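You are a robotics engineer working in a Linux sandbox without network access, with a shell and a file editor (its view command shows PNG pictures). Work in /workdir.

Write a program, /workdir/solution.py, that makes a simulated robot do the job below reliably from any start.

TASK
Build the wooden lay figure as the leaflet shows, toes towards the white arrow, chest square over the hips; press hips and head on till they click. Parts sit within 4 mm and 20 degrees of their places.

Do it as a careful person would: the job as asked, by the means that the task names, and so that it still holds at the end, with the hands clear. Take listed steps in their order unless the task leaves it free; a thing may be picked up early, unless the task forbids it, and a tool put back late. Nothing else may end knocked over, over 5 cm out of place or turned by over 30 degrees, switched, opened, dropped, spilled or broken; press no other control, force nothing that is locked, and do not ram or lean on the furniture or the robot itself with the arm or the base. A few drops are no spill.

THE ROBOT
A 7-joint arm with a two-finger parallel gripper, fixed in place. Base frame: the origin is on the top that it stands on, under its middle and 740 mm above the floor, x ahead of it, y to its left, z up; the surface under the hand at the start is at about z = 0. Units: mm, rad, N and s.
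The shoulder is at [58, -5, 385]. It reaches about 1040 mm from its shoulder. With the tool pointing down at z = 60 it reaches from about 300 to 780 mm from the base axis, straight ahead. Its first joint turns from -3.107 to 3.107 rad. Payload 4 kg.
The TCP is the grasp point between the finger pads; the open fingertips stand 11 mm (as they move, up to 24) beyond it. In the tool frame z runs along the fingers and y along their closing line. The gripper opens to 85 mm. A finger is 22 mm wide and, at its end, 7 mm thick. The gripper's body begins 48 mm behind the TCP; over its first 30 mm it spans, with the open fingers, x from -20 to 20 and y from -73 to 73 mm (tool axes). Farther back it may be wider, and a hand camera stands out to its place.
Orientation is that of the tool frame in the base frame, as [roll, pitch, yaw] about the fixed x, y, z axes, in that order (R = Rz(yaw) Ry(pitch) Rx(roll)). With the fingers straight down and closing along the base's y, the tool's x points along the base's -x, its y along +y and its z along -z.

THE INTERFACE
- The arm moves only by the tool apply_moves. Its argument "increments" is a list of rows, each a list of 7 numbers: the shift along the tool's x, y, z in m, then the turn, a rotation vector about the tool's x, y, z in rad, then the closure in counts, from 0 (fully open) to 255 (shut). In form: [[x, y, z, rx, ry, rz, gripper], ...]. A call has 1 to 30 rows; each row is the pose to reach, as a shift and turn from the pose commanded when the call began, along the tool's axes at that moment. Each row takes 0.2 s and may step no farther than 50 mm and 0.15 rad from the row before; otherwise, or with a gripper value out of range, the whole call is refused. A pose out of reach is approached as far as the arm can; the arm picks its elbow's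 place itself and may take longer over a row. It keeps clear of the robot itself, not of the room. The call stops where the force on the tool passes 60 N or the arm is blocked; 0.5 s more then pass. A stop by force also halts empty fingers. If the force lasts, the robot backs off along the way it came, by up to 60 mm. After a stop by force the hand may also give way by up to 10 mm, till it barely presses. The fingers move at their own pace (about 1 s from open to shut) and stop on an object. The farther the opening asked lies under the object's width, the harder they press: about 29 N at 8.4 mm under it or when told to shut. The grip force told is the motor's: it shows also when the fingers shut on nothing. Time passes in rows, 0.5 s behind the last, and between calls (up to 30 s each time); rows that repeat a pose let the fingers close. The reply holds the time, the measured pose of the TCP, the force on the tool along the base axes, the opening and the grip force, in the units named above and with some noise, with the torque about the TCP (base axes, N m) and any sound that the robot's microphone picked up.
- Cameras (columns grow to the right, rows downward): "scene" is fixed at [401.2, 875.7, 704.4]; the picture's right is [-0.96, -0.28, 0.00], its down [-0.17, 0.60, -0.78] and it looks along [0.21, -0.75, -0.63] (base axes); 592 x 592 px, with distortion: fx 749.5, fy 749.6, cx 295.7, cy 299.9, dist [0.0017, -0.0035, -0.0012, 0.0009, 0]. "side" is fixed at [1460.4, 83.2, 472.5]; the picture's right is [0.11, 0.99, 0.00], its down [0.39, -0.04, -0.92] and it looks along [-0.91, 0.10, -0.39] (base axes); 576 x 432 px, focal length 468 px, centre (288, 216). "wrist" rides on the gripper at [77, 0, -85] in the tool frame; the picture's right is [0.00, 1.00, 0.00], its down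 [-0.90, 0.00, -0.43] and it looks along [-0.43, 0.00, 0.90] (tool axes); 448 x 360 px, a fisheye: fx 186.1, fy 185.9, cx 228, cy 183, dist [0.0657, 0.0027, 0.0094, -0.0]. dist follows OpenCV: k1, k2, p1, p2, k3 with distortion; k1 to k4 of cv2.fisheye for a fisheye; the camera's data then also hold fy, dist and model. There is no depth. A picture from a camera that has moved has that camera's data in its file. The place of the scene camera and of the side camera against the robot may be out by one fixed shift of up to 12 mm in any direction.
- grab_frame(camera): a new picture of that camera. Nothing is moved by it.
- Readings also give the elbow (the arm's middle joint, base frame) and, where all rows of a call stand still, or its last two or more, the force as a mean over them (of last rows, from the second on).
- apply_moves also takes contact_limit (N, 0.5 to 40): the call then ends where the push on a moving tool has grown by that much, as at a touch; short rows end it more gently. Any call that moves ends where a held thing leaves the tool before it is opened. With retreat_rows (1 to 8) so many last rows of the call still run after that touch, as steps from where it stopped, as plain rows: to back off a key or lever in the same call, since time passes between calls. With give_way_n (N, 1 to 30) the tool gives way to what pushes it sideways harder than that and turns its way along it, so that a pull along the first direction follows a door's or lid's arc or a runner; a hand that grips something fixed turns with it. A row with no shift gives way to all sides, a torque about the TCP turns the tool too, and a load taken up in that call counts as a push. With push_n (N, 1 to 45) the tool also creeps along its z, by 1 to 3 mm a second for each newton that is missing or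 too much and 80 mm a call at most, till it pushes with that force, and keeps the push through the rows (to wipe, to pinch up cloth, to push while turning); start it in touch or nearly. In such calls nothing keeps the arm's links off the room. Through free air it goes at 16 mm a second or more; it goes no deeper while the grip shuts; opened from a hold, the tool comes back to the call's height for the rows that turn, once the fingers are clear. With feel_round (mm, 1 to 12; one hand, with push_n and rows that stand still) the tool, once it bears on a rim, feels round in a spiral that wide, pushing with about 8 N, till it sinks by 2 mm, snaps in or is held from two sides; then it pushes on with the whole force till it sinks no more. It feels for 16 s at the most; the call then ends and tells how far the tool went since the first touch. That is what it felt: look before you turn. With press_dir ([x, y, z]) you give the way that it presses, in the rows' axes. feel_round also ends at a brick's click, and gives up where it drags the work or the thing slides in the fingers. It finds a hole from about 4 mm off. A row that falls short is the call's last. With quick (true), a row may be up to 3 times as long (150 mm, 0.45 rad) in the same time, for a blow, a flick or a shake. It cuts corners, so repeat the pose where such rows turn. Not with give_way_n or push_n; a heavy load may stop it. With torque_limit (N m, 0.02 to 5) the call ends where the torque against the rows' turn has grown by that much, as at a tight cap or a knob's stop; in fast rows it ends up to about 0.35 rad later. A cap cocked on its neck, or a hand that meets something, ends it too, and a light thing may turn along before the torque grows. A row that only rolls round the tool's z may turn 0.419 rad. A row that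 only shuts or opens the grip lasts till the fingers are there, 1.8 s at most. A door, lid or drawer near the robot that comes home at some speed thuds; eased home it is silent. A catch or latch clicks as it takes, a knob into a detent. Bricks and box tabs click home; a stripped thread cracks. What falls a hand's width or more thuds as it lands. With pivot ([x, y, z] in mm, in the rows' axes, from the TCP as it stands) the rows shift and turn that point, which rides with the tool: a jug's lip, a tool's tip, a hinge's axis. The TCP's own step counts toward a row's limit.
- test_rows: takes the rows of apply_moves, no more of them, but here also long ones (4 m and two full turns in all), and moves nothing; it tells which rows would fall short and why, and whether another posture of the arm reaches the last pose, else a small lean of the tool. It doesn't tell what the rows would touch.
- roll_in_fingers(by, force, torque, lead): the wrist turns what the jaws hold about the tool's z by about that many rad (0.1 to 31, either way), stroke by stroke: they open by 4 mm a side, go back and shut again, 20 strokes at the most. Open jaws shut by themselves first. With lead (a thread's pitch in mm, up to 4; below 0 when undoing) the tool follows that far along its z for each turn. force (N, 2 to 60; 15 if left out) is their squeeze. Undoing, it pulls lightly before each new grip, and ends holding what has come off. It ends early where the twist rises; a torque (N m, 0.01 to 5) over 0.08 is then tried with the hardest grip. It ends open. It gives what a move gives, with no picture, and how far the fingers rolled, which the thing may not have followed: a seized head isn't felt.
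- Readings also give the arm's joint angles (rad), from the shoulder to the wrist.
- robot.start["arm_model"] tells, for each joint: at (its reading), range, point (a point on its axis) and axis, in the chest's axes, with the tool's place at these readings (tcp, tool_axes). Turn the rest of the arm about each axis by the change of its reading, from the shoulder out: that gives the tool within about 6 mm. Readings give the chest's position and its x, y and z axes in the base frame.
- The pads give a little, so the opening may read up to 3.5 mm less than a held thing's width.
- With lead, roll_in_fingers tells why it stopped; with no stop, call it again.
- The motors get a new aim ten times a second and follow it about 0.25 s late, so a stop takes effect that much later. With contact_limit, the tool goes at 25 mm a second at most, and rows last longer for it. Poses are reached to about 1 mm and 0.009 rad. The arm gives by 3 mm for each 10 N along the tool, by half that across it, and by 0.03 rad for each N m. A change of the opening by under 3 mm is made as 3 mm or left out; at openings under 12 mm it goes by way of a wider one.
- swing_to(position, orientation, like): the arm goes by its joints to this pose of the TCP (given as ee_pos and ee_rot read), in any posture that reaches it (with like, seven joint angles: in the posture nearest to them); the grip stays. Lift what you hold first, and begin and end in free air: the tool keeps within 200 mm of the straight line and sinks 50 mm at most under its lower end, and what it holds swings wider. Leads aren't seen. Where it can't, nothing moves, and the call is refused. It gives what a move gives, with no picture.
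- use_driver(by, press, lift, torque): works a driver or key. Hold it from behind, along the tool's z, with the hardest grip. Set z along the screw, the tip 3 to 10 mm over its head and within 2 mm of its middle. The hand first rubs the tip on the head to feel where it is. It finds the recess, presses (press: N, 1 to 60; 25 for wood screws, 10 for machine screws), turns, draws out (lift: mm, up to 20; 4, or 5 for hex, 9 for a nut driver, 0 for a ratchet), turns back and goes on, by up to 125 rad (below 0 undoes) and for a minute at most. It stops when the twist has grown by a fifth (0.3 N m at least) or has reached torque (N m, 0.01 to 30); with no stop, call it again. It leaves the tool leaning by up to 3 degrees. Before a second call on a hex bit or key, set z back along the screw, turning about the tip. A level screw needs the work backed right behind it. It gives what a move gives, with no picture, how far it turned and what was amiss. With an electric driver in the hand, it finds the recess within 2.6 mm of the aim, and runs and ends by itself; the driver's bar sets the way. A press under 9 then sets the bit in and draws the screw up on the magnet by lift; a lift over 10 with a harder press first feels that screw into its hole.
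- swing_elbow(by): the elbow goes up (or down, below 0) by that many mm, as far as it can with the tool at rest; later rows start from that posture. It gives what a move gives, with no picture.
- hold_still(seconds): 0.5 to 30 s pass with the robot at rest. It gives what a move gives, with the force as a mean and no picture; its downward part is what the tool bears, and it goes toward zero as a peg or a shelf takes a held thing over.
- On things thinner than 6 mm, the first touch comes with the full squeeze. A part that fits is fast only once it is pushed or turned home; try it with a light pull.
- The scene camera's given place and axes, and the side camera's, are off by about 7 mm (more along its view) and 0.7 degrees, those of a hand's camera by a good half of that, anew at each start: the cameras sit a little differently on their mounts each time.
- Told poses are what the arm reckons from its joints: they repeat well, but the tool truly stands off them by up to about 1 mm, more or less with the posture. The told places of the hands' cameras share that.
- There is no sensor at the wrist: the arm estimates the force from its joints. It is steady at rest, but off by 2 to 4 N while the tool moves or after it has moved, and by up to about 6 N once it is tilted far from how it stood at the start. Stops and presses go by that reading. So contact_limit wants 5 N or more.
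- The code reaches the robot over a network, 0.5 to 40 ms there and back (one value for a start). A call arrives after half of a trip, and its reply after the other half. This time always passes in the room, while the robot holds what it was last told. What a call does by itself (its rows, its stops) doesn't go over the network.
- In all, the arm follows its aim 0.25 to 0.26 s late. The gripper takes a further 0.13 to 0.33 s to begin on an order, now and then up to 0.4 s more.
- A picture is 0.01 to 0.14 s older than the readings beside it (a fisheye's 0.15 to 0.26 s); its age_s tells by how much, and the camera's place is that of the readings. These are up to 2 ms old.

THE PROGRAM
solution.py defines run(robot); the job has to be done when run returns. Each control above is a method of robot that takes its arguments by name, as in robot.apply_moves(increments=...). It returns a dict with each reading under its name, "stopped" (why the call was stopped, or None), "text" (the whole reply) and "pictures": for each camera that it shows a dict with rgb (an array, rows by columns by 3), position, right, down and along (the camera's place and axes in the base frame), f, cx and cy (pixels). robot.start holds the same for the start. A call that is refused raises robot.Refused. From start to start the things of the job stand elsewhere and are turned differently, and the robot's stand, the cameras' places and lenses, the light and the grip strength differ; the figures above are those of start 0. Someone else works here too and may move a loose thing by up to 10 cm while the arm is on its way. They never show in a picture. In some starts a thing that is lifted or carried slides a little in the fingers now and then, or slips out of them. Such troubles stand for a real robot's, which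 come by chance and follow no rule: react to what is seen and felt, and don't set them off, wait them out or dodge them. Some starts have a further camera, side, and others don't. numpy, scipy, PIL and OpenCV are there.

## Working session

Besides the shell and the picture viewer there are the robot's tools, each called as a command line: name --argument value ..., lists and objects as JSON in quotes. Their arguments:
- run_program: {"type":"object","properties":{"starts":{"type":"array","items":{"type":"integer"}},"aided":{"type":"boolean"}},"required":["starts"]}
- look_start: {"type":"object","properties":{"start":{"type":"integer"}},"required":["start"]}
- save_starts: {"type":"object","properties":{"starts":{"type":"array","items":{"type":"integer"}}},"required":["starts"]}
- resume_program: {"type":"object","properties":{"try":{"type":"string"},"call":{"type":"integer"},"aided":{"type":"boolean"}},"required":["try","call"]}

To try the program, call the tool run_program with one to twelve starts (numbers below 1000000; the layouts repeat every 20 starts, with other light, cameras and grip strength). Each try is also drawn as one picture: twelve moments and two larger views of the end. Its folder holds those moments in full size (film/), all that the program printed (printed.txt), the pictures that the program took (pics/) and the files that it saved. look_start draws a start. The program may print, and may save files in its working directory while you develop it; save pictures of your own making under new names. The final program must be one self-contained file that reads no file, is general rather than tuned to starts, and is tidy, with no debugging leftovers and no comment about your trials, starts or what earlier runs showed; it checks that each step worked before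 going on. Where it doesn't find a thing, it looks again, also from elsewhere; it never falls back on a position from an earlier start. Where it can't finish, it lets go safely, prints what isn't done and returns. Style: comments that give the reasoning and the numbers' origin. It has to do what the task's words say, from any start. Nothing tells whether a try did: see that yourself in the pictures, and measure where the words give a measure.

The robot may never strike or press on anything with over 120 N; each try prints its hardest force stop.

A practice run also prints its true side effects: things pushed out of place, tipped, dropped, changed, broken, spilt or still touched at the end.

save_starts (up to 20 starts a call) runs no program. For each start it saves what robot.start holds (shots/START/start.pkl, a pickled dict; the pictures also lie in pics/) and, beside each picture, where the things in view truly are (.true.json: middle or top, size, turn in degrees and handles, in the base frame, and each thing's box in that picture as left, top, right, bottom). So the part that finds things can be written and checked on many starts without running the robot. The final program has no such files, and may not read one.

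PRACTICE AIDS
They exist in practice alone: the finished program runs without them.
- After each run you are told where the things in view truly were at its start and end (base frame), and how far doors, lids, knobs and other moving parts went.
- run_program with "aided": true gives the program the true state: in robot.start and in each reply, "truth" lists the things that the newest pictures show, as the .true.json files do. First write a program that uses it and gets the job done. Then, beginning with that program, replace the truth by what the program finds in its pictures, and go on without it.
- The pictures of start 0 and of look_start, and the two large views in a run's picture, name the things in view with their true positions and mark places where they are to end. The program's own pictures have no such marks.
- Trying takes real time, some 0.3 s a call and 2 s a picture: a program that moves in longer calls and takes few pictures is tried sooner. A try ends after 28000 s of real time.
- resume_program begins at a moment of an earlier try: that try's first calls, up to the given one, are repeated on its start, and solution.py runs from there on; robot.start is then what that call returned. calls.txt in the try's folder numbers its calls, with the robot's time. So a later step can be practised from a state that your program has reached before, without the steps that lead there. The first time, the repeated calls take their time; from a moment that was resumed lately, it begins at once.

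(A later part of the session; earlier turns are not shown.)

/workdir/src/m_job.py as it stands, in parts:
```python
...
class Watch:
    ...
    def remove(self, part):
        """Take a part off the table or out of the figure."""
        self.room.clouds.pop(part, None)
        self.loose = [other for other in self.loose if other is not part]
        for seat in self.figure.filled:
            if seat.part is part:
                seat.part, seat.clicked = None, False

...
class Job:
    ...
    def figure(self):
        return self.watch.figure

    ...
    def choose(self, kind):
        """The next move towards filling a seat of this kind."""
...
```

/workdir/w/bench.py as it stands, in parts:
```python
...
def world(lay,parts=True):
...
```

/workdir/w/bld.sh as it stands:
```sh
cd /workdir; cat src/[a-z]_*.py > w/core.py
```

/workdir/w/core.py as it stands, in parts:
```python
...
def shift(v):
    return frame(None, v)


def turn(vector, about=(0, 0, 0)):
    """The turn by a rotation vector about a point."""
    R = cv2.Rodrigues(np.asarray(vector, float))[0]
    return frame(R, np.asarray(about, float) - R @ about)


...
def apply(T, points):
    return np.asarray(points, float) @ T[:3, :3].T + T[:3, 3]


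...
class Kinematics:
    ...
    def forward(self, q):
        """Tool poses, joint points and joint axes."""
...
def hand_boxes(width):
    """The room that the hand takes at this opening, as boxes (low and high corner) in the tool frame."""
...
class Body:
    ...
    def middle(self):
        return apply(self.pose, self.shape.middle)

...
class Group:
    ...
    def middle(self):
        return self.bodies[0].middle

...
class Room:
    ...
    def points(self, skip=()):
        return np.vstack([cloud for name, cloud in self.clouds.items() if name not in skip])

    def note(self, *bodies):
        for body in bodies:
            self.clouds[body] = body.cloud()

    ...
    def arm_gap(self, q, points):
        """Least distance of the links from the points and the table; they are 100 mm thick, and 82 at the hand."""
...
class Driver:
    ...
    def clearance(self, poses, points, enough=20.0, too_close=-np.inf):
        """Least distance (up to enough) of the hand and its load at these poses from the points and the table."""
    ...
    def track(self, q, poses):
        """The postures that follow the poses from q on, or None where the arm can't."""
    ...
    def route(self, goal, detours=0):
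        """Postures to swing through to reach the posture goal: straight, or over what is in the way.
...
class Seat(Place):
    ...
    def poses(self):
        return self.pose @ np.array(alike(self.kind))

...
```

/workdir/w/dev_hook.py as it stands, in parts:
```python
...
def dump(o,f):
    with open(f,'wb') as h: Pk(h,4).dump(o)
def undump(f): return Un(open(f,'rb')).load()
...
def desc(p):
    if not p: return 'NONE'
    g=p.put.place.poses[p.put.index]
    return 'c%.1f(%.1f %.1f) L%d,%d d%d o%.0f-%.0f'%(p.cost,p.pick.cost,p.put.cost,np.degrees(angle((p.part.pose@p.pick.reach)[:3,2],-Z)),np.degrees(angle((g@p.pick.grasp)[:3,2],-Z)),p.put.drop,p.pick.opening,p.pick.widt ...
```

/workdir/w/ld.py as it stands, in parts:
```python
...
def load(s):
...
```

```bash
cd /workdir; cat src/j_plan.py
```

```text
# --------------------------------------------------------------------------
# Choosing a grasp that serves both for taking a part up and for setting it down.
# Choices are weighed by costs: 0 is an upright hand with room all round, 1 is about one real drawback.
# --------------------------------------------------------------------------

ALL_ROUND = [heading(yaw) for yaw in np.arange(24) * np.pi / 12]


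def level_pinches(kind):
    """The pinches with a level closing line that a lying part offers: its two outermost points face each other."""
    hull, lying = SHAPES[kind].hull, rest_poses(kind)[0]
    for closing in [heading(yaw) @ lying[:3, :3] for yaw in np.arange(48) * np.pi / 24]:
        a, b = hull[np.argmax(hull @ closing)], hull[np.argmin(hull @ closing)]
        if angle(a - b, closing) < 0.3:  # well inside the friction cone of rubber on wood
            yield (a + b) / 2, [closing], (a - b) @ closing, 0.6


# Where a part can be pinched: (middle between the pads, closing lines, width, cost).
PINCHES = {
    "shin": [(41 * Z, ALL_ROUND, 18.2, 0), (31 * Z, [Z, -Z], 62.0, 0.6)],
    "thigh": [(41 * Z, ALL_ROUND, 22.0, 0), (28 * Z, [Z, -Z], 56.0, 0.6)],
    "hips": [(9 * Z, [X, -X], 52.2, 0), (9 * Z, [Y, -Y], 31.4, 0),
             ([14, 0, 14], [Z, -Z], 28.0, 0.6), ([-14, 0, 14], [Z, -Z], 28.0, 0.6)],
    "ball": [(8 * Z, ALL_ROUND, 26.6, 0), (8 * Z, [Z, -Z], 16.0, 0.3)],
    "chest": [(40 * Z, [Y, -Y], 34.6, 0), (40 * Z, [X, -X], 57.8, 0.5), (25 * Z, [Z, -Z], 50.0, 0.6)],
    "arm": [([8.8, 0, 4], [X, -X], 28.4, 0), ([0, 0, -5.5], [Z, -Z], 33.0, 0.8),
            ([5, 0, 5.5], [Y, -Y], 13.8, 0), ([5, 0, 8], [Y, -Y], 13.8, 0.1),
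            *[([LIMB_X, 0, z], ALL_ROUND, width, cost) for z, width, cost in
              ((-13, 14.4, 0.3), (-33, 12.6, 0.3), (-53, 12.0, 0.3), (-83, 11.0, 0.9))]],
    "head": [(28 * Z, ALL_ROUND, 27.8, 0), *level_pinches("head")],
}
# Where on the pad the pinch lies: (back from the tip, off the pad's middle, cost). Near an edge it holds worse.
PADS = [(depth, side, deep + 0.05 * abs(side)) for depth, deep in ((11, 0), (7.5, 0.15), (5, 0.45), (3.5, 0.9))
        for side in (0, -3.5, 3.5, -7, 7)] + [(2.5, -8.5, 2.0), (2.5, 8.5, 2.0)]
BACK_OFF = 45.0  # mm behind a grasp from which the hand comes in along its fingers
HOVER = 40.0     # mm over a part's way in at which the swings begin and end
LET_GO = 7.0     # mm by which the fingers open to let go
SQUEEZE = 9.0    # mm under a part's width at which they press their hardest


class Place:
    """Where a part is to go: the poses that will do, and how far it slides down into them.

    drop is how far above its seat the part may be let go, where the fingers have no room lower down,
    and hover how far above it the swing ends.
    """

    def __init__(self, poses, drop=0.0, hover=HOVER):
        self.poses, self.depth, self.drop, self.hover = poses, 0.0, drop, hover


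@dataclass
class Pick:
    """How to take a part: the tool's pose in the part's frame before and after the fingers shut, and
    the posture at BACK_OFF behind it."""
    cost: float
    reach: np.ndarray
    grasp: np.ndarray
    width: float
    opening: float
    posture: np.ndarray


@dataclass
class Put:
    """How to set a part down: which of the place's poses it gets, and the posture in which it hovers."""
    cost: float
    place: Place
    index: int
    drop: float
    posture: np.ndarray


@dataclass
class Plan:
    """How to move a part; lift is how far it is first raised straight up."""
    cost: float
    part: Body
    lift: float
    pick: Pick
    put: Put


@functools.lru_cache(maxsize=None)
def grasp_table(kind):
    """Tool poses in the part's frame, with their widths and costs: a row for each way in, a column for each pad."""
    pinches = [(axes(closing, np.cross(closing, Z if abs(closing[2]) < 1 else X), middle) @ turn(Y * lean), width, cost)
               for middle, closings, width, cost in PINCHES[kind]
               for closing in closings for lean in np.arange(48) * np.pi / 24]
    poses = np.array([[pose @ shift([side, 0, depth - finger_tip(width)]) for depth, side, _ in PADS]
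                      for pose, width, _ in pinches])
    widths, costs = np.array([pinch[1:] for pinch in pinches]).T
    return poses, widths, costs[:, None] + np.array(PADS)[:, 2]


def pinch_points(kind):
    """For each way in, the middle between the pads."""
    grasps, widths, _ = grasp_table(kind)
    return grasps[:, 0, :3, 3] + (finger_tip(widths) - PADS[0][0])[:, None] * grasps[:, 0, :3, 2]


def threading_costs(kind):
    """For each way in, what speaks against it where the part is to go on a rod or into a hole."""
    grasps = grasp_table(kind)[0][:, 0]
    sight = unit((grasps @ MOUNT)[:, :3, 3] - mouth(kind))
    # A camera that looks across the bore has to judge the way in by distance, its weakest sense.
    costs = 1.2 * np.maximum(0, 0.6 - sight[:, 2])
    if kind == "arm":
        costs += 0.4 * (np.abs(sight[:, 1]) < 0.45 * sight[:, 0])  # the limb hides the pin
    # A push that passes the pinch at a distance turns the part between the pads.
    return costs + 0.07 * np.abs(np.sum(np.cross(pinch_points(kind), Z) * grasps[:, :3, 1], 1))


def askew(kind, pose, skew):
    """The grasp table's poses turned by skew about the upright line through each pinch.

    Fingers that shut from there swivel a lying part into line. That gives the hand new ways
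    in where the part is far off or hemmed in.
    """
    grasps = grasp_table(kind)[0]
    if not skew:
        return grasps
    return np.array([turn(skew * pose[2, :3], pinch) for pinch in pinch_points(kind)])[:, None] @ grasps


def swept(width):
    """The room that the hand takes while it comes in or backs off along its fingers."""
    return hand_boxes(width) - [[0, 0, BACK_OFF], [0, 0, 0]]


@functools.lru_cache(maxsize=None)
def clears_itself(kind, way, pad):
    """Whether the hand can come in to a grasp of the table without meeting the part itself."""
    grasps, widths, _ = grasp_table(kind)
    return any(Room.gap(grasps[way, pad], swept(widths[way] + 2 * spare), SHAPES[kind].sparse, 2) > 0.5
               for spare in (6.0, 2.5))


def tight(gap):
    """The cost of passing something at this distance; 1.5 mm is what pictures and arm may be off together."""
    return np.where(gap > 1.5, 3 / np.clip(gap, 1.5, 6) - 0.5, np.inf)


def parking(room, part, rests):
    """The rest poses, turned all round, at the four roomiest spots of the board within easy reach (540 mm)."""
    spots = apply(room.board.pose, grid(span(-270, 270, 20), span(-85, 85, 20), [BOARD_TOP]))
    free = cKDTree(room.points([part, "rim"])[:, :2]).query(spots[:, :2])[0] - part.shape.radius
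    worth = np.where(free > 10, np.minimum(free, 70) - 0.2 * np.abs(np.linalg.norm(spots, axis=1) - 540), -np.inf)
    rests = [rest @ twin for rest in rests for twin in twins(part.kind)]
    poses = []
    for _ in range(4):
        if worth.max() > -np.inf:
            spot = spots[worth.argmax()]
            worth[np.linalg.norm(spots - spot, axis=1) < 90] = -np.inf
            poses += [shift(spot) @ turn(Z * yaw) @ rest for yaw in np.arange(12) * np.pi / 6 for rest in rests]
    return np.array(poses).reshape(-1, 4, 4)


class Planner:
    """Searches for the grasps that bring a part to one of some places; it keeps what it has worked out.

    After a failure, unrest adds a random cost to each way in and each goal, so that the next try is a different one.
    """

    def __init__(self, driver, part, places, unrest=0.0, without=()):
        self.driver, self.room, self.kin, self.part, self.unrest = driver, driver.room, driver.kin, part, unrest
        self.grasps, self.widths, costs = grasp_table(part.kind)
        self.costs = costs + unrest * driver.random.random((len(costs), 1))
        if places[0].depth:
            self.costs += threading_costs(part.kind)[:, None]
        self.goals = [(place, index) for place in places for index in range(len(place.poses))]
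        self.poses = np.concatenate([place.poses for place in places])
        self.whim = unrest * driver.random.random(len(self.poses))
        self.onward = self.rough_cost(self.poses @ self.grasps[:, None, 0])
        self.points = self.room.points([part, *without])
        self.near = self.room.around(self.points, self.poses[:, :3, 3])
        self.known = {}

    def rough_cost(self, tools):
        """A quick rating of tool poses: upright is best; infinite where the arm or the table plainly rules them out."""
        wrist = tools[..., :3, 3] - self.kin.wrist * tools[..., :3, 2]
        stretch = np.linalg.norm(wrist - self.kin.points[1], axis=-1) / (self.kin.upper + self.kin.fore)
        up = tools[..., 2, :]
        lean, cant = np.arccos(np.clip(-up[..., 2], -1, 1)), np.abs(up[..., 1])  # of the fingers and the closing line
        lowest = np.minimum(up @ [-60, 0, -64, 1], up @ [100, 0, -80, 1])  # the corners of the hand's box and camera
        possible = (stretch > 0.3) & (stretch < 0.985) & (lean < 1.62) & (cant < 0.45) & (lowest > 0)
        return np.where(possible, 0.35 * lean ** 2 + 2 * cant + 8 * np.maximum(stretch - 0.9, 0), np.inf)

    def floor_cost(self, tools, width):
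        return 0.4 * tight(self.room.floor_gaps(tools, hand_boxes(width)) + 0.4)

    def posture_for(self, way):
        """(cost, posture): the easiest posture from which the arm can follow this way of tool poses."""
        postures = self.kin.postures(way[0])
        for q in postures[np.argsort(self.driver.effort(postures) + 2 * self.kin.strain(postures))][:4]:
            followed = self.driver.track(q, way)
            if followed is not None and self.room.arm_gap(followed, self.points) > 12:
                return self.kin.strain(followed).max(), q
        return np.inf, None

    def room_to_take(self, pose, reach, grasp, width, lift, near):
        """(cost, opening) for coming in over the part at this pose and lifting it."""
        best, tool = (np.inf, None), pose @ reach
        swivel = np.linalg.norm(rotvec(inv(reach) @ grasp))
        if swivel > 0.01 and self.room.gap(tool @ inv(grasp), self.part.shape.boxes, near, 2) < 0:
            return best
        # Askew, the part takes more room between the 22 mm wide pads.
        for spare in (6.0, 4.0, 2.5) + (8.5, 11.0) * int(swivel > 0.01):
            opening = min(width + 2 * spare, 85)
            boxes = swept(opening)
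            if best[0] > tight(spare + 1):
                # The part itself and the table's height are better known than the neighbours.
                gap = min(self.room.gap(reach, boxes, self.part.shape.sparse, 6) + 1,
                          3 * self.room.floor_gap(tool, boxes), self.room.gap(tool, boxes, near, 6))
                best = min(best, (tight(gap), opening), key=lambda choice: choice[0])
        rising = [shift(Z * height) @ tool for height in span(0, lift, 10)]
        return best if best[1] and self.room.gap(rising, hand_boxes(width), near, 2, 1.5) > 1.5 else (np.inf, None)

    def room_to_put(self, tool, width, place):
        """(cost, drop) for bringing the part down to its place and letting go of it."""
        best, boxes = (np.inf, None), swept(width + LET_GO)
        for drop in np.arange(0, place.drop + 0.1, 2.0):
            raised = shift(Z * drop) @ tool
            if best[0] > 0.08 * drop:
                gap = self.room.gap(raised, boxes, self.near, 6)
                cost = 0.08 * drop + tight(gap) + self.floor_cost(raised, width)[0]
                above = [shift(Z * height) @ tool for height in span(drop, place.hover, 10)]
                if cost < best[0] and self.room.gap(above, hand_boxes(width), self.near, 2, 1.5) > 1.5:
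                    best = (cost, drop)
        return best

    def once(self, method, tool, *more):
        """The method's answer for a tool pose, worked out once: turned parts give the same poses many times over."""
        key = (method.__name__, np.round(tool + 1e-4, 2).tobytes())
            self.known[key] = method(tool, *more)

    def blocked(self, tool, width, near):
        """Whether something is in the hand's way, wherever on the pads the pinch lies."""
        return self.room.gap(tool, swept(width + 5) + [[8.5, 0, 0], [-8.5, 0, -8.5]], near, 2) < 1.5

    def posture_to_put(self, tool, place, drop):
        high, low = (shift(Z * height) @ tool for height in (place.hover, drop))
        return self.posture_for([high, low, low @ shift(-BACK_OFF * Z)])

    def open_goals(self, way):
        """The twelve likeliest goals at which the hand has room when it holds the part by this way in."""
        def is_open(j):
            tool = shift(Z * self.goals[j][0].drop) @ self.poses[j] @ self.grasps[way, 0]
            return np.isfinite(self.onward[way, j]) and not self.once(self.blocked, tool, self.widths[way], self.near)

        if way not in self.known:
            self.known[way] = list(itertools.islice(filter(is_open, np.argsort(self.onward[way])), 12))
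        return self.known[way]

    def put(self, grasp, width, budget=np.inf, goals=None):
        """The cheapest way under budget to set the part down from this grasp, or None.

        Goals that turn out to be beyond the arm are struck from the list.
        """
        best, tools = None, self.poses @ grasp
        rough = self.rough_cost(tools) + self.whim
        goals = list(np.argsort(rough)) if goals is None else goals
        for j in goals[:]:
            place, index = self.goals[j]
            room, drop = self.once(self.room_to_put, tools[j], width, place) if rough[j] < budget else (np.inf, None)
            if rough[j] + room < budget:
                strain, posture = self.once(self.posture_to_put, tools[j], place, drop)
                if posture is None:
                    goals.remove(j)
                elif rough[j] + room + strain < budget:
                    best = Put(rough[j] + room + strain, place, index, drop, posture)
                    budget = best.cost - 0.05
        return best

    def direct(self, pose, lift=HOVER, budget=np.inf, patience=400, skew=0.0):
        """The cheapest way found under budget to bring the part from this pose to a place in one grasp, or None."""
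        # First the ways in that the arm reaches at both ends; then the pads that stay off the table.
        reaches = askew(self.part.kind, pose, skew)
        first = self.costs + self.rough_cost(pose @ reaches[:, 0])[:, None]
        second = self.onward.min(1)
        first[first.min(1) + second >= budget] = np.inf
        for i in np.flatnonzero(np.isfinite(first[:, 0])):
            first[i] += self.floor_cost(pose @ reaches[i], self.widths[i])
        # Pads of one way in tend to fail together, so its later pads wait till other ways were tried.
        bound = first + second[:, None]
        order = np.argsort(bound + 0.12 * np.argsort(np.argsort(first, 1), 1), None)
        near = self.room.around(self.points, apply(pose, [self.part.shape.middle]))
        best, shut = None, {}
        for i, pad in zip(*np.unravel_index(order[np.isfinite(bound.flat[order])], bound.shape)):
            if bound[i, pad] >= budget:
                continue
            reach, grasp, width = reaches[i, pad], self.grasps[i, pad], self.widths[i]
            if i not in shut:
                shut[i] = self.blocked(pose @ reaches[i, 0], width, near)
            if shut[i] or not clears_itself(self.part.kind, i, pad) or not self.open_goals(i):
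                continue
            patience -= 1
            if patience < 0:
                break
            room, opening = self.room_to_take(pose, reach, grasp, width, lift, near)
            put = self.put(grasp, width, budget - first[i, pad] - room, self.open_goals(i)) if opening else None
            if put:
                tool = pose @ reach
                strain, posture = self.posture_for([tool @ shift(-BACK_OFF * Z), tool, shift(Z * lift) @ tool])
                pick = Pick(first[i, pad] + room + strain, reach, grasp, width, opening, posture)
                shut[i] = posture is None
                if pick.cost + put.cost < budget:
                    best = Plan(pick.cost + put.cost, self.part, lift, pick, put)
                    budget, patience = best.cost - 0.05, min(patience, 60)
        return best

    def holds_good(self, plan):
        """Whether the hand still has room for the plan's grasp, now that things have been seen from close by."""
        near = self.room.around(self.points, [self.part.middle])
        pick = plan.pick
        room, opening = self.room_to_take(self.part.pose, pick.reach, pick.grasp, pick.width, plan.lift, near)
        pick.opening = opening or pick.opening
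        return room < pick.cost + 0.7

    def detour(self, lift=HOVER, budget=np.inf, patience=24):
        """The first leg of the cheapest way found that sets the part down on the board for a new grasp, or None."""
        poses = parking(self.room, self.part, safe_rests(self.part.kind))
        there = self.costs[:, :1] + self.rough_cost(poses @ self.grasps[:, None, 0])
        first = (self.rough_cost(self.part.pose @ self.grasps[:, 0])[:, None] + there).min(0)
        bound = first + (there + self.onward.min(1)[:, None]).min(0)
        best, order = None, bound.copy()
        for _ in range(patience):
            if not np.isfinite(order).any():
                break
            k = order.argmin()
            # Poses like one that was tried tend to fare alike, so they wait their turn.
            same_turn = np.sum(poses[:, :3, :3] * poses[k, :3, :3], (1, 2)) > 2.6  # within 37 degrees
            same_side_up = poses[:, 2, :3] @ poses[k, 2, :3] > 0.9
            order += 0.3 * same_turn + 0.1 * same_side_up
            order[k] = np.inf
            second = self.direct(poses[k], budget=budget - first[k], patience=120)
            if second:
                leg = Planner(self.driver, self.part, [Place([poses[k]])], self.unrest)
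                plan = leg.direct(self.part.pose, lift, budget - second.cost, 200)
                if plan:
                    plan.cost += second.cost
                    best, budget = plan, plan.cost - 0.25
        return best
```

```bash
cd /workdir; sed -n 195,520p src/m_job.py
```

```text
class Job:
    """Does, step by step, whatever the state of things says is next."""

    def __init__(self, robot):
        self.driver = Driver(robot)
        self.room, self.watch = self.driver.room, Watch(self.driver)
        # The held part: its pose in the tool frame and the fingers' opening when it was last sure.
        self.held = self.first_hold = self.grip_width = None
        self.fumbles = 0  # how often it could not be set down from this grasp
        self.unrest = 0.0  # grows by 0.1 with each setback, till a part is seated

    @property
    def figure(self):
        return self.watch.figure

    @property
    def in_hand(self):
        return self.driver.load.pose

    def work(self):
        """Go on till all is done, or till one part has had 15 setbacks; a clean build takes under 20 steps."""
        for _ in range(100):
            step = self.next_step()
            if not step or self.unrest > 1.5:
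                return
            self.attempt(step)

    def attempt(self, step):
        """Do a step. Whatever goes wrong in it, the state of things says what is next, and the hand ends empty."""
        try:
            step()
        except Exception as trouble:
            print(f"Setback: {trouble}.")
            note("TROUBLE", trouble, "" if isinstance(trouble, Trouble) else traceback.format_exc())
            self.unrest += 0.1

    def finish(self):
        """Set down what is still held, take the hand away, and tell how things stand."""
        self.fumbles = 3
        for step in (self.put_down, self.put_down, self.put_down_here):
            if self.held:
                self.attempt(step)
        if self.figure:
            self.attempt(self.withdraw)
            undone = [f"{seat.kind} {'not home' if seat.part else 'not put on'}"
                      for seat in self.figure.seats if not (seat.part and seat.sits_well())]
        else:
            undone = ["nothing is built, as the stand was not found"]
        print("Not done: " + "; ".join(undone) + "." if undone else "The figure is built.")

    def withdraw(self):
        """Bring the hand well above all that is on the table, on the robot's side of the figure."""
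        stand = self.figure.stand.pose[:3, 3]
        eye = 0.7 * stand + 520 * Z
        if not self.driver.go_to_any([(angle(T[:3, 2], -Z), T) for _, T in camera_poses(eye, stand)]):
            self.driver.nudge(100 * Z, contact_limit=8)

    def next_step(self):
        """The step to do next, or None where all is done that can be."""
        watch = self.watch
        if not self.figure:
            return watch.begin
        if watch.stand_lost:
            return watch.find_stand
        if self.held:
            return self.put_down
        if watch.to_search:
            return watch.search
        if watch.to_review:
            return watch.review
        for seat in self.figure.filled:
            if not seat.sits_well() and seat.mended < 3:
                return functools.partial(self.mend, seat)
        for seat in self.figure.seats:
            if not seat.part:
                return functools.partial(self.bring, seat.kind)
        return None

    # ---- Choosing ----

    def planner(self, part, places, without=()):
        return Planner(self.driver, part, places, self.unrest, without)

    def cover(self, part):
        """The loose parts that lie on top of this one."""
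        own = part.cloud()
        below = cKDTree(own[:, :2])

        def covers(points):
            distance, nearest = below.query(points[:, :2], distance_upper_bound=2.0)
            over = np.isfinite(distance)
            return over.sum() > 5 and points[over, 2].mean() > own[nearest[over], 2].mean() + 3
        return [other for other in self.watch.loose if other is not part and covers(other.cloud())]

    def plan_for(self, parts, seats, without=()):
        """The best way found to bring one of the parts to one of the seats, or its first leg; or None."""
        # A lying part suits fewer seats than a standing one, so it has the first choice.
        for standing in (False, True):
            planners = [self.planner(part, seats, without) for part in parts
                        if (part.pose[2, 2] > 0.7) == standing and not self.cover(part)]
            best = cheapest(planner.direct(planner.part.pose, patience=THOROUGH // 3) for planner in planners)
            # A second grasp costs about as much as one tight spot does.
            if not best or best.cost > 1.5:
                budget = best.cost - 1 if best else np.inf
                best = cheapest(planner.detour(budget=budget) for planner in planners) or best
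            if best:
                return best
        return None

    def choose(self, kind):
        """The next move towards filling a seat of this kind."""
        vacant = self.figure.vacant(kind)
        parts = [part for part in self.watch.loose if part.kind == kind]
        plan = self.plan_for(parts, vacant)
        # An arm's upper face decides from which side the hand hangs it on a shoulder, and that side
        # may be shut. Then the arm that hangs on the other shoulder moves over.
        for seat in self.figure.filled:
            if not plan and seat.kind == kind == "arm" and self.plan_for(parts, [seat], [seat.part]):
                plan = self.planner(seat.part, vacant).direct(seat.part.pose, seat.hover, patience=THOROUGH)
        if plan:
            return plan
        # Failing that, the part is brought into the open; the less the fingers have to swivel it, the better.
        self.unrest += 0.2
        for skew in SKEWS:
            for part in parts:
                plan = self.bring_out(part, skew) or self.make_room(part, skew)
                if plan:
                    return plan
        # Perhaps it does not lie as was thought: it is searched for anew.
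        for part in parts:
            self.watch.lose(part)
        self.watch.to_search = True
        raise Trouble(f"there is no way to take the {kind}" if parts else f"the {kind} is nowhere to be seen")

    def bring_out(self, part, skew, without=()):
        """A plan that sets the part down at a roomy spot: properly if that can be, else tilted as it lies now."""
        if all(other in without for other in self.cover(part)):
            for rests, drop in ((safe_rests(part.kind), 0), ([grounded(part.kind, part.pose)], 4)):
                spots = parking(self.room, part, rests)
                if len(spots):
                    plan = self.planner(part, [Place(spots, drop=drop)], without).direct(part.pose, skew=skew)
                    if plan:
                        return plan
        return None

    def make_room(self, part, skew):
        """A plan that takes away the loose part which covers this one, or is most in the hand's way to it."""
        crowd = [other for other in self.watch.loose
                 if other is not part and np.linalg.norm(other.middle - part.middle) < 200]
        then = crowd and self.bring_out(part, skew, crowd)
        if not then:
            return None
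        hand = part.pose @ then.pick.reach, swept(then.pick.opening)
        other = min(self.cover(part) or crowd, key=lambda other: self.room.gap(*hand, other.cloud(), 100))
        return next(filter(None, (self.bring_out(other, skew) for skew in SKEWS)), None)

    # ---- Taking ----

    def go(self, posture):
        """Swing the arm to a posture by a clear way."""
        self.driver.get_clear()
        route = self.driver.route(posture, detours=300)
        if route is None:
            raise Trouble("there is no clear way for the arm")
        self.driver.swing(route)

    def bring(self, kind):
        """Move one part: into its seat, or to where it can be taken for that."""
        plan = self.choose(kind)
        note("PLAN", plan.part.kind, type(plan.put.place).__name__, desc(plan))
        self.approach(plan)
        self.take(plan)
        self.deliver(plan.put)

    def approach(self, plan):
        """Come to BACK_OFF behind the grasp, and see from there just where the part is."""
        driver, watch, part, before = self.driver, self.watch, plan.part, plan.part.pose
        seat = next((seat for seat in self.figure.filled if seat.part is part), None)
        driver.get_clear()
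        driver.grip(plan.pick.opening)
        if not seat:
            # Someone may have moved things, so the hand looks before it goes down among them.
            back = part.pose @ plan.pick.reach @ shift(-BACK_OFF * Z)
            above = driver.track(plan.pick.posture, [shift(Z * height) @ back for height in (40, 80)])
            route = above is not None and driver.route(above[-1])
            if route:
                driver.swing(route)
                watch.roll_call([driver.look()])
        if watch.to_search:
            raise Trouble("something has been moved")
        self.go(plan.pick.posture)
        views = watch.stereo([part])
        if seat:
            watch.follow_figure(views)
            watch.examine(seat, views)
        else:
            best_fit(part, views, [body for body in watch.bodies if body is not part])
            note("take", part.kind, len(views), part.match, *gap6(before, part.pose))
            self.room.note(part)
            if part.match < 0.6:
                watch.lose(part)
            watch.roll_call(views)
        if (watch.to_search or pose_gap(part.kind, before, part.pose) > 8
                or not self.planner(part, [plan.put.place]).holds_good(plan)):
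            tidy(part)
            raise Trouble(f"the {part.kind} does not lie as was thought")

    def take(self, plan):
        """Grasp the part and lift it."""
        driver, part, pick = self.driver, plan.part, plan.pick
        tool = part.pose @ pick.reach
        back = tool @ shift(-BACK_OFF * Z)
        driver.glide(back)
        driver.glide(tool, contact_limit=8)
        note(" at", driver.reading["stopped"], *gap6(tool, driver.tool))
        arrived = np.linalg.norm(driver.tool[:3, 3] - tool[:3, 3]) < 3
        if arrived:
            driver.grip(pick.width - SQUEEZE)
            driver.rest()
        note(" width", driver.width, pick.width, driver.reading["gripper_force"], *gap6(tool, driver.tool))
        if not arrived or abs(driver.width - pick.width) > 4:
            driver.grip(pick.opening)
            driver.glide(back)
            raise Trouble(f"the fingers did not get hold of the {part.kind}")
        self.held, self.grip_width, self.fumbles = part, driver.width, 0
        # The hand settles while the fingers shut, and the part stays where it lies.
        self.first_hold = inv(driver.tool) @ tool @ inv(pick.grasp)
        driver.load = Body(part.kind, self.first_hold)
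        if plan.lift:
            self.watch.remove(part)
            driver.nudge(Z * plan.lift, step=10, contact_limit=15)
            self.check_hold(driver.look())

    def check_grip(self):
        """Empty fingers shut to the opening that was asked, and hardly press."""
        driver, part = self.driver, self.held
        part.pose = driver.tool @ self.in_hand
        if driver.width < self.grip_width - 5 and driver.reading["gripper_force"] < 5:
            self.held = driver.load = None
            self.watch.lose(part)
            raise Trouble(f"the {part.kind} slipped out of the fingers")

    def check_hold(self, view):
        """See how the part sits in the fingers now.

        One picture tells distance and lean badly, so the pose at the grasp stays the starting
        point, till the picture plainly shows that the part has slid.
        """
        self.check_grip()
        seen, now = view.carried[0], self.in_hand
        seen.pose = view.tool @ self.first_hold
        match = fit([seen], [view], (), (4, 3, 2, 2), (1.0, 0.025))[0]
        if match > 0.6 and seen.seen > 20:
            now = inv(view.tool) @ seen.pose
        if match < 0.8:
            seen.pose = view.tool @ self.first_hold
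            slid = fit([seen], [view], (), (10, 7, 5, 3, 2, 2), (3.0, 0.1))[0]
            if slid > max(0.7, match + 0.15) and seen.seen > 20:
                now, match = inv(view.tool) @ seen.pose, slid
                self.first_hold = now = nearest_alike(seen.kind, now, self.in_hand)
        now = nearest_alike(seen.kind, now, self.in_hand)
        note(" hold", match, seen.seen, apply(now, mouth(seen.kind)) - apply(self.in_hand, mouth(seen.kind)),
             np.degrees(rotvec(now @ inv(self.in_hand))), self.driver.width)
        self.driver.load.pose, seen.pose = now, view.tool @ now

    # ---- Setting down ----

    def put_down(self):
        """Find a place for the held part as it now sits in the fingers: its seat if that can be, else the board."""
        part = self.held
        self.check_hold(self.driver.look())
        self.fumbles += 1
        due = next((seat.kind for seat in self.figure.seats if not seat.part), None)
        vacant = self.figure.vacant(due) if due == part.kind and self.fumbles < 3 else []
        put = vacant and self.planner(part, vacant).put(inv(self.in_hand), self.grip_width)
        # At worst it is set down just as it is held, and falls over.
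        for rests in ([rest @ spin for rest in safe_rests(part.kind) for spin in spins(part.kind)],
                      [grounded(part.kind, part.pose)]):
            spots = [] if put else parking(self.room, part, rests)
            if len(spots):
                put = self.planner(part, [Place(spots, drop=12)]).put(inv(self.in_hand), self.grip_width)
        if not put:
            raise Trouble(f"there is no place for the {part.kind}")
        note("PUT", part.kind, type(put.place).__name__, put.cost)
        self.deliver(put)

    def put_down_here(self):
        """The last resort: lower the held part till it touches, and let go."""
        driver = self.driver
        lowest = apply(driver.tool @ self.in_hand, self.held.shape.hull)[:, 2].min()
        driver.nudge(-Z * lowest, step=15, contact_limit=6)
        self.let_go()

    def deliver(self, put):
        self.go(put.posture)
        if isinstance(put.place, Seat):
            self.insert(put.place, put)
        else:
            self.park(put.place.poses[put.index], put.drop)

    def park(self, pose, drop):
        """Set the held part down on the board."""
        driver, part = self.driver, self.held
        view = driver.look()
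        self.check_hold(view)
        self.watch.roll_call([view])
        driver.glide(shift(Z * drop) @ pose @ inv(self.in_hand), contact_limit=5)
        note(" parked", driver.reading["stopped"], *gap6(pose @ inv(self.in_hand), driver.tool))
        self.let_go()
        part.pose = pose
        self.watch.add(tidy(part))

    def insert(self, seat, put):
        """Bring the hovering part into its seat. Misses shift the stand and turn the chest, so it is aimed anew."""
        driver, hunch = self.driver, Hunch(seat.kind == "hips")
        for _ in range(5):
            tool = self.take_aim(seat, put.index)
            felt = self.feel_in(seat, tool, hunch)
            if felt is not None:
                self.lower(seat, felt, put.drop)
                return
            driver.glide(shift(Z * seat.hover) @ tool, contact_limit=15)
        raise self.back_out(seat, tool, "did not find its way in")
```

```bash
cd /workdir; export OMP_NUM_THREADS=1 OPENBLAS_NUM_THREADS=1; for n in 623 628 632 636 640 645; do python - <<E
import json
j=json.load(open('runs/030_start130/pics/${n}_wrist.json'))
print($n,{k:j[k] for k in j if k in('position','along','right')})
E
done; ls runs/030_start130/pics | tail -n 18 | tr '\n' ' '; cat w/sim.py; cat src/f_room.py
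```

```text
623 {'position': [317.8, 398.4, 340.6], 'right': [0.0221, 0.9991, 0.0362], 'along': [0.8284, 0.0019, -0.5602]}
628 {'position': [496.3, 717.7, 260.6], 'right': [0.999, -0.0428, 0.0182], 'along': [0.0239, 0.1382, -0.9901]}
632 {'position': [496.3, 717.7, 260.7], 'right': [0.999, -0.0428, 0.0182], 'along': [0.024, 0.1383, -0.9901]}
636 {'position': [496.3, 717.8, 260.7], 'right': [0.999, -0.0428, 0.0182], 'along': [0.024, 0.1383, -0.9901]}
640 {'position': [496.3, 717.7, 260.7], 'right': [0.999, -0.0428, 0.0182], 'along': [0.024, 0.1383, -0.9901]}
645 {'position': [496.3, 717.7, 260.7], 'right': [0.999, -0.0428, 0.0182], 'along': [0.024, 0.1383, -0.9901]}
609_wrist.json 609_wrist.png 617_wrist.json 617_wrist.png 620_wrist.json 620_wrist.png 623_wrist.json 623_wrist.png 628_wrist.json 628_wrist.png 632_wrist.json 632_wrist.png 636_wrist.json 636_wrist.png 640_wrist.json 640_wrist.png 645_wrist.json 645_wrist.png from bench import *
def sim(lay,job=None,verbose=True):
    if job is None: job,B=world(lay)
    w=job.watch; out=[]; t0=time.time()
    for i in range(24):
        seat=next((s for s in job.figure.seats if not s.part),None)
        if not seat: break
        try: p=job.choose(seat.kind)
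        except Trouble as e:
            for m in w.missing[:]: w.add(m); w.missing.remove(m)
            out.append('FAIL %s'%e); dump(job,f'bench/f{lay}.pkl'); break
        job.driver.reading=dict(job.driver.reading,**{'joint angles':p.put.posture})
        w.remove(p.part); to=isinstance(p.put.place,Seat); d=desc(p).split()
        if to: w.seat(p.part,p.put.place)
        else: p.part.pose=p.put.place.poses[p.put.index]; w.add(tidy(p.part))
        if not to or p.cost>2: out.append('%s%s %.1f %s o%s'%(p.part.kind,'' if to else '>B',p.cost,d[2],d[4][1:]))
        if i>17: out.append('LOOP'); dump(job,f'bench/f{lay}.pkl'); break
    print(lay,'%.0fs'%(time.time()-t0),i,' | '.join(out),flush=True)
if __name__=='__main__':
    for lay in map(int,sys.argv[1:]): sim(lay)
# --------------------------------------------------------------------------
# Keeping clear of things
# --------------------------------------------------------------------------

CUBE = grid([0, 1], [0, 1], [0, 1])


class Room:
    """What stands on the table, as clouds of points, and how far the robot is from it."""

    def __init__(self, kinematics):
        self.kin = kinematics
        # The robot's own mounting plate and mast.
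        self.clouds = {"robot": np.vstack([box_points([-105, -175, 0], [115, 210, 105], 20),
                                           box_points([-95, 135, 105], [-45, 185, 900], 25)])}
        self.board = self.stand = None

    def ground(self, points, rim=0.0):
        """Height of the table, the board or the stand's disc under the points; rim widens the board."""
        points = np.asarray(points, float)
        if self.board is None:
            return np.full(points.shape[:-1], BOARD_TOP)
        local = apply(inv(self.board.pose), points)[..., :2]
        height = np.where((np.abs(local) < BOARD_HALF + rim).all(-1), BOARD_TOP, 0.0)
        on_disc = np.linalg.norm(points[..., :2] - self.stand.pose[:2, 3], axis=-1) < DISC_RADIUS
        return np.where(on_disc, DISC_TOP, height)

    def points(self, skip=()):
        return np.vstack([cloud for name, cloud in self.clouds.items() if name not in skip])

    def note(self, *bodies):
        for body in bodies:
            self.clouds[body] = body.cloud()

    @staticmethod
    def around(points, spots):
        """The points that a hand working at one of the spots could meet; far ones are thinned out."""
        distance = cKDTree(spots).query(points)[0]
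        return np.vstack([points[distance < 70], thin(points[(distance >= 70) & (distance < 290)], 5.0)])

    @staticmethod
    def gap(poses, boxes, points, enough=20.0, too_close=-np.inf):
        """Least distance (up to enough) of boxes that ride with the poses from the points."""
        least = enough
        low, high = boxes[:, 0].min(0) - enough, boxes[:, 1].max(0) + enough
        for T in np.reshape(poses, (-1, 4, 4)):
            local = (points - T[:3, 3]) @ T[:3, :3]
            local = local[((local > low) & (local < high)).all(1)]
            if len(local):
                least = min(least, box_gap(local, boxes).min())
            if least < too_close:
                break
        return least

    def floor_gaps(self, poses, boxes):
        """For each pose, the least height of the boxes' corners over the board or the table."""
        corners = (boxes[:, None, 0] + CUBE * (boxes[:, None, 1] - boxes[:, None, 0])).reshape(-1, 3)
        poses = np.reshape(poses, (-1, 4, 4))
        corners = corners @ poses[:, :3, :3].transpose(0, 2, 1) + poses[:, None, :3, 3]
        return (corners[..., 2] - self.ground(corners, 1.0)).min(1)

    def floor_gap(self, poses, boxes):
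        return self.floor_gaps(poses, boxes).min()

    def arm_gap(self, q, points):
        """Least distance of the links from the points and the table; they are 100 mm thick, and 82 at the hand."""
        T, joints, _ = self.kin.forward(q)
        chain = np.concatenate([joints[:, [1, 3, 5]], (T[:, :3, 3] - 175 * T[:, :3, 2])[:, None]], 1)
        steps = [(i, s) for i in range(3) for s in np.linspace(0, 1, 8)]
        spots = np.array([chain[:, i] + s * (chain[:, i + 1] - chain[:, i]) for i, s in steps])
        gaps = spots[..., 2] - BOARD_TOP
        tall = points[points[:, 2] > spots[..., 2].min() - 100]
        if len(tall):
            gaps = np.minimum(gaps, cKDTree(tall).query(spots)[0])
        return (gaps.min(1) - [50 - 9 * s * (i == 2) for i, s in steps]).min()
```

View /workdir/runs/030_start130/pics/645_wrist.png

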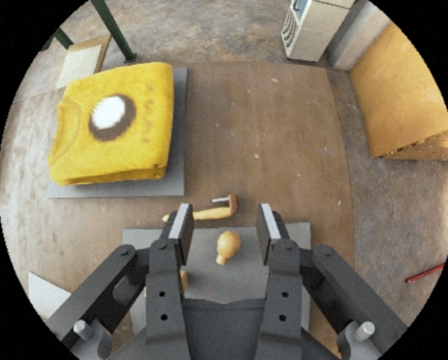

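```bash
cd /workdir/w; export OMP_NUM_THREADS=1 OPENBLAS_NUM_THREADS=1; cat bench.py | head -70; sh bld.sh
```

```text
from lg import *
import glob,re
RUNS={int(r.split('start')[1])%20:r for r in ['015_start40','015_start41','014_start22','015_start43','015_start44','015_start47','015_start48','014_start30','014_start39']+[os.path.basename(d) for d in glob.glob('/workdir/runs/016_*')]}
def first(run):
    return min(int(re.findall(r'ck(\d+)',f)[0]) for f in glob.glob(f'/workdir/runs/{run}/ck*.pkl'))
def prep(lay):
    run=RUNS[lay]; n=first(run); D=L(run); old=CK(run,n)
    ns=sorted(k for k in D['V'] if k<=n)
    w=getattr(old,'watch',None); sv=w.survey if w else old.survey
    T={}
    for l in D['log']:
        if l[0]<=n:
            for t in l[3].get('truth') or []:
                k=[k for k in T if k[0]==t['name'] and np.linalg.norm(np.subtract(k[1],t['centre']))<3]
                if not k: T[(t['name'],tuple(t['centre']))]=t
    views=[D['V'][k] for k in ns]
    print(lay,run,n,len(views),[round(float(np.linalg.norm(v.mounting.error[:3,3])),1) for v in views[:3]],len(T))
    dump(dict(views=views,truth=list(T.values()),board=sv.board.pose,stand=sv.stand.pose,leaflet=sv.leaflet.pose,cloth=old.room.clouds['cloth'],error=old.driver.mountings['wrist'].error,reading=old.driver.reading and {k:v for k,v in old.driver.reading.items() if k!='pictures'},
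      parts=[(p.kind,p.pose) for p in (w.loose if w else old.loose)]),f'/workdir/w/bench/{lay}.pkl')
class Rb:
    def __init__(s,st): s.start=st
def world(lay,parts=True):
    B=undump(f'/workdir/w/bench/{lay}.pkl'); st=pickle.load(open(f'/workdir/shots/{lay}/start.pkl','rb'))
    job=Job(Rb(st)); w=job.watch; sv=w.survey
    job.driver.reading=B['reading']; job.driver.mountings['wrist'].error=B['error']
    for v in B['views']:
        if v.width is not None: v.mounting=job.driver.mountings['wrist']
    sv.board=job.room.board=Body('board',B['board']); sv.stand=job.room.stand=Body('stand',B['stand']); sv.leaflet=Body('leaflet',B['leaflet'])
    sv.note_fixtures(); job.room.clouds['cloth']=B['cloth']; w.figure=Figure(sv.stand)
    if parts:
        f=f'/workdir/w/bench/p{lay}.pkl'
        for k,p in (pickle.load(open(f,'rb')) if os.path.exists(f) else B['parts']): w.add(Body(k,p))
    B['V']=[v for v in B['views'] if v.width is not None][3:]
    return job,B
def judge(parts,truth):
    out=[]; T=[t for t in truth if t['name'].startswith('figure ') and 'stand' not in t['name']]; used=set()
    for b in parts:
        c=[t for t in T if t['name'].endswith(b.kind)]
        tt=min(c,key=lambda t:np.linalg.norm(t['centre']-b.middle))
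        e=np.linalg.norm(b.middle-tt['centre']); dt=np.degrees(angle(b.pose[:3,2],Z))-tt['tilt']
        if b.kind=='ball': dt=min(abs(dt),abs(180-np.degrees(angle(b.pose[:3,2],Z))-tt['tilt']))
        if e<15: used.add(id(tt))
        if e>2.5 or abs(dt)>4 or getattr(b,'match',1)<.85: out.append('%s%s e%.1f dt%d m%.2f'%('FALSE ' if e>15 else '',b.kind,e,dt,getattr(b,'match',1)))
    return out+['MISS %s %s t%d'%(t['name'][7:],t['centre'],t['tilt']) for t in T if id(t) not in used]
if __name__=='__main__':
    os.makedirs('bench',exist_ok=True)
    for lay in sorted(RUNS):
        try: prep(lay); job,B=world(lay); print('   ',judge(job.watch.loose,B['truth']))
        except Exception as e: print(lay,'ERR',repr(e))
```

```bash
cd /workdir/w; export OMP_NUM_THREADS=1 OPENBLAS_NUM_THREADS=1; cat > r130.py <<'E'
from bench import *
import json
job,B=world(10); w=job.watch; d=job.driver
for p in w.loose: print(p.kind,np.round(p.middle))
far=max((p for p in w.loose if p.kind=='arm'),key=lambda p:p.middle[1])
for seat in job.figure.seats:
    if seat.kind=='head': break
    c=[p for p in w.loose if p.kind==seat.kind and p is not far]
    if seat.kind=='arm' and apply(seat.poses[0],[0,0,0])[1]<370: continue
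    p=c[0]; w.remove(p); w.seat(p,seat)
print([(s.kind,bool(s.part)) for s in job.figure.seats])
dump(job,'bench/j130.pkl')
for un in (0,.1,.2,.3,.4,.5):
    job.unrest=un
    plan=job.choose('arm'); print(un,type(plan.put.place).__name__,desc(plan))
    part=plan.part
    back = part.pose @ plan.pick.reach @ shift(-BACK_OFF * Z)
    above = d.track(plan.pick.posture, [shift(Z * height) @ back for height in (40, 80)])
    print('  cam',np.round((d.kin.forward(above[-1])[0][0]@MOUNT)[:3,3]))
    d.reading=dict(d.reading,**{'joint angles':above[-1],'gripper_width':plan.pick.opening})
    pts=d.room.points()
    print('  clear',[round(float(d.clearance(T,pts)),2) for T in d.kin.forward([above[-1],above[0],plan.pick.posture])[0]],'armgap',d.room.arm_gap(np.array([above[-1],plan.pick.posture]),pts), d.route(plan.pick.posture,300) is not None)
E
python r130.py
```

```text
chest [567. 313.  35.]
hips [386. 200.  21.]
shin [494. 506.  41.]
shin [661. 196.  10.]
thigh [533. 175.  37.]
thigh [633. 514.  27.]
head [502. 664.  23.]
arm [467. 714.   7.]
ball [582.  65.  17.]
arm [382. 577.  16.]
[('shin', True), ('shin', True), ('thigh', True), ('thigh', True), ('hips', True), ('ball', True), ('chest', True), ('arm', True), ('arm', False), ('head', False)]
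0 Place c3.6(3.2 0.4) L30,30 d0 o50-33skew7
  cam [495. 725. 259.]
  clear [20.0, 20.0, 6.42] armgap 102.19638507124185 True
0.1 Place c3.7(3.3 0.3) L30,30 d0 o50-33skew7
  cam [495. 725. 259.]
  clear [20.0, 20.0, 6.42] armgap 102.19638507124185 True
0.2 Place c3.5(3.2 0.3) L30,30 d0 o50-33skew7
  cam [495. 725. 259.]
  clear [20.0, 20.0, 6.42] armgap 102.19638507124185 True
0.3 Place c4.0(3.5 0.5) L30,30 d0 o50-33skew7
  cam [495. 725. 259.]
  clear [20.0, 20.0, 6.42] armgap 102.19638507124185 True
0.4 Place c4.1(3.4 0.7) L30,30 d0 o50-33skew7
  cam [495. 725. 259.]
  clear [20.0, 20.0, 6.42] armgap 102.19638507124185 True
0.5 Place c4.2(3.8 0.3) L30,30 d0 o50-33skew7
  cam [495. 725. 259.]
  clear [20.0, 20.0, 6.42] armgap 102.19638507124185 True
```

```bash
cd /workdir/w; export OMP_NUM_THREADS=1 OPENBLAS_NUM_THREADS=1; cat > r130b.py <<'E'
from bench import *
rng=np.random.default_rng(int(sys.argv[1]))
for k in range(int(sys.argv[2])):
    job=undump('bench/j130.pkl'); w=job.watch; d=job.driver
    for p in w.loose:
        p.pose=shift(np.append(rng.normal(0,2,2),0))@turn(Z*rng.normal(0,.04),p.middle)@p.pose; job.room.note(p)
    t0=time.time()
    try: plan=job.choose('arm')
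    except Trouble as e: print(e); continue
    part=plan.part
    back = part.pose @ plan.pick.reach @ shift(-BACK_OFF * Z)
    above = d.track(plan.pick.posture, [shift(Z * height) @ back for height in (40, 80)])
    if above is None: print('no above'); continue
    d.reading=dict(d.reading,**{'joint angles':above[-1],'gripper_width':plan.pick.opening})
    pts=d.room.points(); T=d.kin.forward(plan.pick.posture)[0][0]
    near={getattr(n,'kind',n):round(float(d.room.gap(T,hand_boxes(d.width),c)),1) for n,c in d.room.clouds.items()}
    print(k,'%.0fs'%(time.time()-t0),part.kind,type(plan.put.place).__name__,desc(plan),np.round((d.kin.forward(above[-1])[0][0]@MOUNT)[:3,3]),{a:b for a,b in near.items() if b<20}, d.route(plan.pick.posture,300) is not None,flush=True)
E
(python r130b.py 1 14 > /tmp/a.txt 2>&1 &); python r130b.py 2 14; sleep 5; cat /tmp/a.txt
```

```text
0 10s arm Place c3.8(3.4 0.4) L30,30 d0 o45-33skew7 [490. 730. 259.] {'holder': 5.6} True
1 9s arm Place c3.7(3.4 0.3) L30,30 d0 o45-33skew7 [494. 727. 259.] {'holder': 4.7} True
2 7s arm Place c7.5(3.9 0.3) L30,30 d0 o45-33 [506. 592. 182.] {'holder': 1.2} False
3 8s arm Place c3.7(3.2 0.4) L30,30 d0 o50-33skew7 [495. 727. 259.] {'holder': 6.7} True
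there is no way to take the arm
5 8s arm Place c3.7(3.2 0.4) L30,30 d0 o50-33skew7 [496. 726. 259.] {'holder': 6.6} True
6 9s arm Place c8.5(4.6 0.3) L37,37 d0 o45-33 [519. 585. 164.] {'holder': 1.5} True
7 8s arm Place c7.6(3.7 0.3) L37,37 d0 o45-33 [520. 583. 164.] {'holder': 2.9} True
8 9s arm Place c3.7(3.3 0.4) L30,30 d0 o50-33skew7 [492. 727. 259.] {'holder': 5.6} True
9 8s arm Place c7.9(4.4 0.2) L30,30 d0 o45-33 [506. 591. 184.] {'holder': 1.4} False
10 7s arm Place c7.3(3.7 0.3) L30,30 d0 o45-33 [504. 592. 182.] {'holder': 1.8} True
11 8s arm Place c3.7(3.2 0.4) L30,30 d0 o50-33skew7 [495. 728. 259.] {'holder': 6.6} True
12 9s arm Place c3.7(3.4 0.3) L30,30 d0 o45-33skew7 [492. 726. 259.] {'holder': 3.2} True
13 8s arm Place c3.7(3.4 0.3) L30,30 d0 o45-33skew7 [494. 727. 259.] {'holder': 5.1} True
0 10s arm Place c3.7(3.3 0.4) L30,30 d0 o45-33skew7 [492. 728. 259.] {'holder': 5.6} True
1 8s arm Place c3.6(3.3 0.3) L30,30 d0 o50-33skew7 [495. 726. 259.] {'holder': 6.0} True
2 8s arm Place c3.5(3.2 0.3) L30,30 d0 o50-33skew7 [496. 725. 259.] {'holder': 6.7} True
3 9s arm Place c3.8(3.4 0.4) L30,30 d0 o50-33skew7 [494. 729. 259.] {'holder': 7.8} True
4 8s arm Place c3.6(3.2 0.4) L30,30 d0 o50-33skew7 [494. 726. 259.] {'holder': 6.6} True
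5 7s arm Place c7.4(3.5 0.3) L37,37 d0 o45-33 [518. 584. 164.] {'holder': 3.6} True
6 7s arm Place c8.7(5.2 0.2) L30,30 d0 o45-33 [506. 589. 184.] {'holder': -0.3} False
7 7s arm Place c7.9(4.4 0.2) L30,30 d0 o45-33 [507. 592. 184.] {'holder': 1.7} True
8 7s arm Place c7.4(3.8 0.3) L30,30 d0 o45-33 [505. 593. 182.] {'holder': 1.5} True
9 8s arm Place c3.5(3.2 0.3) L30,30 d0 o45-33skew7 [495. 723. 259.] {'holder': 4.5} True
10 7s arm Place c7.7(4.1 0.3) L30,30 d0 o45-33 [505. 592. 182.] {'holder': 0.6} False
11 8s arm Place c3.6(3.3 0.3) L30,30 d0 o50-33skew7 [496. 728. 259.] {'holder': 6.1} True
12 8s arm Place c7.7(4.1 0.3) L30,30 d0 o45-33 [504. 589. 182.] {'holder': 0.4} False
13 8s arm Place c3.9(3.6 0.3) L30,30 d0 o45-33skew7 [496. 721. 259.] {'holder': 3.8} True
```

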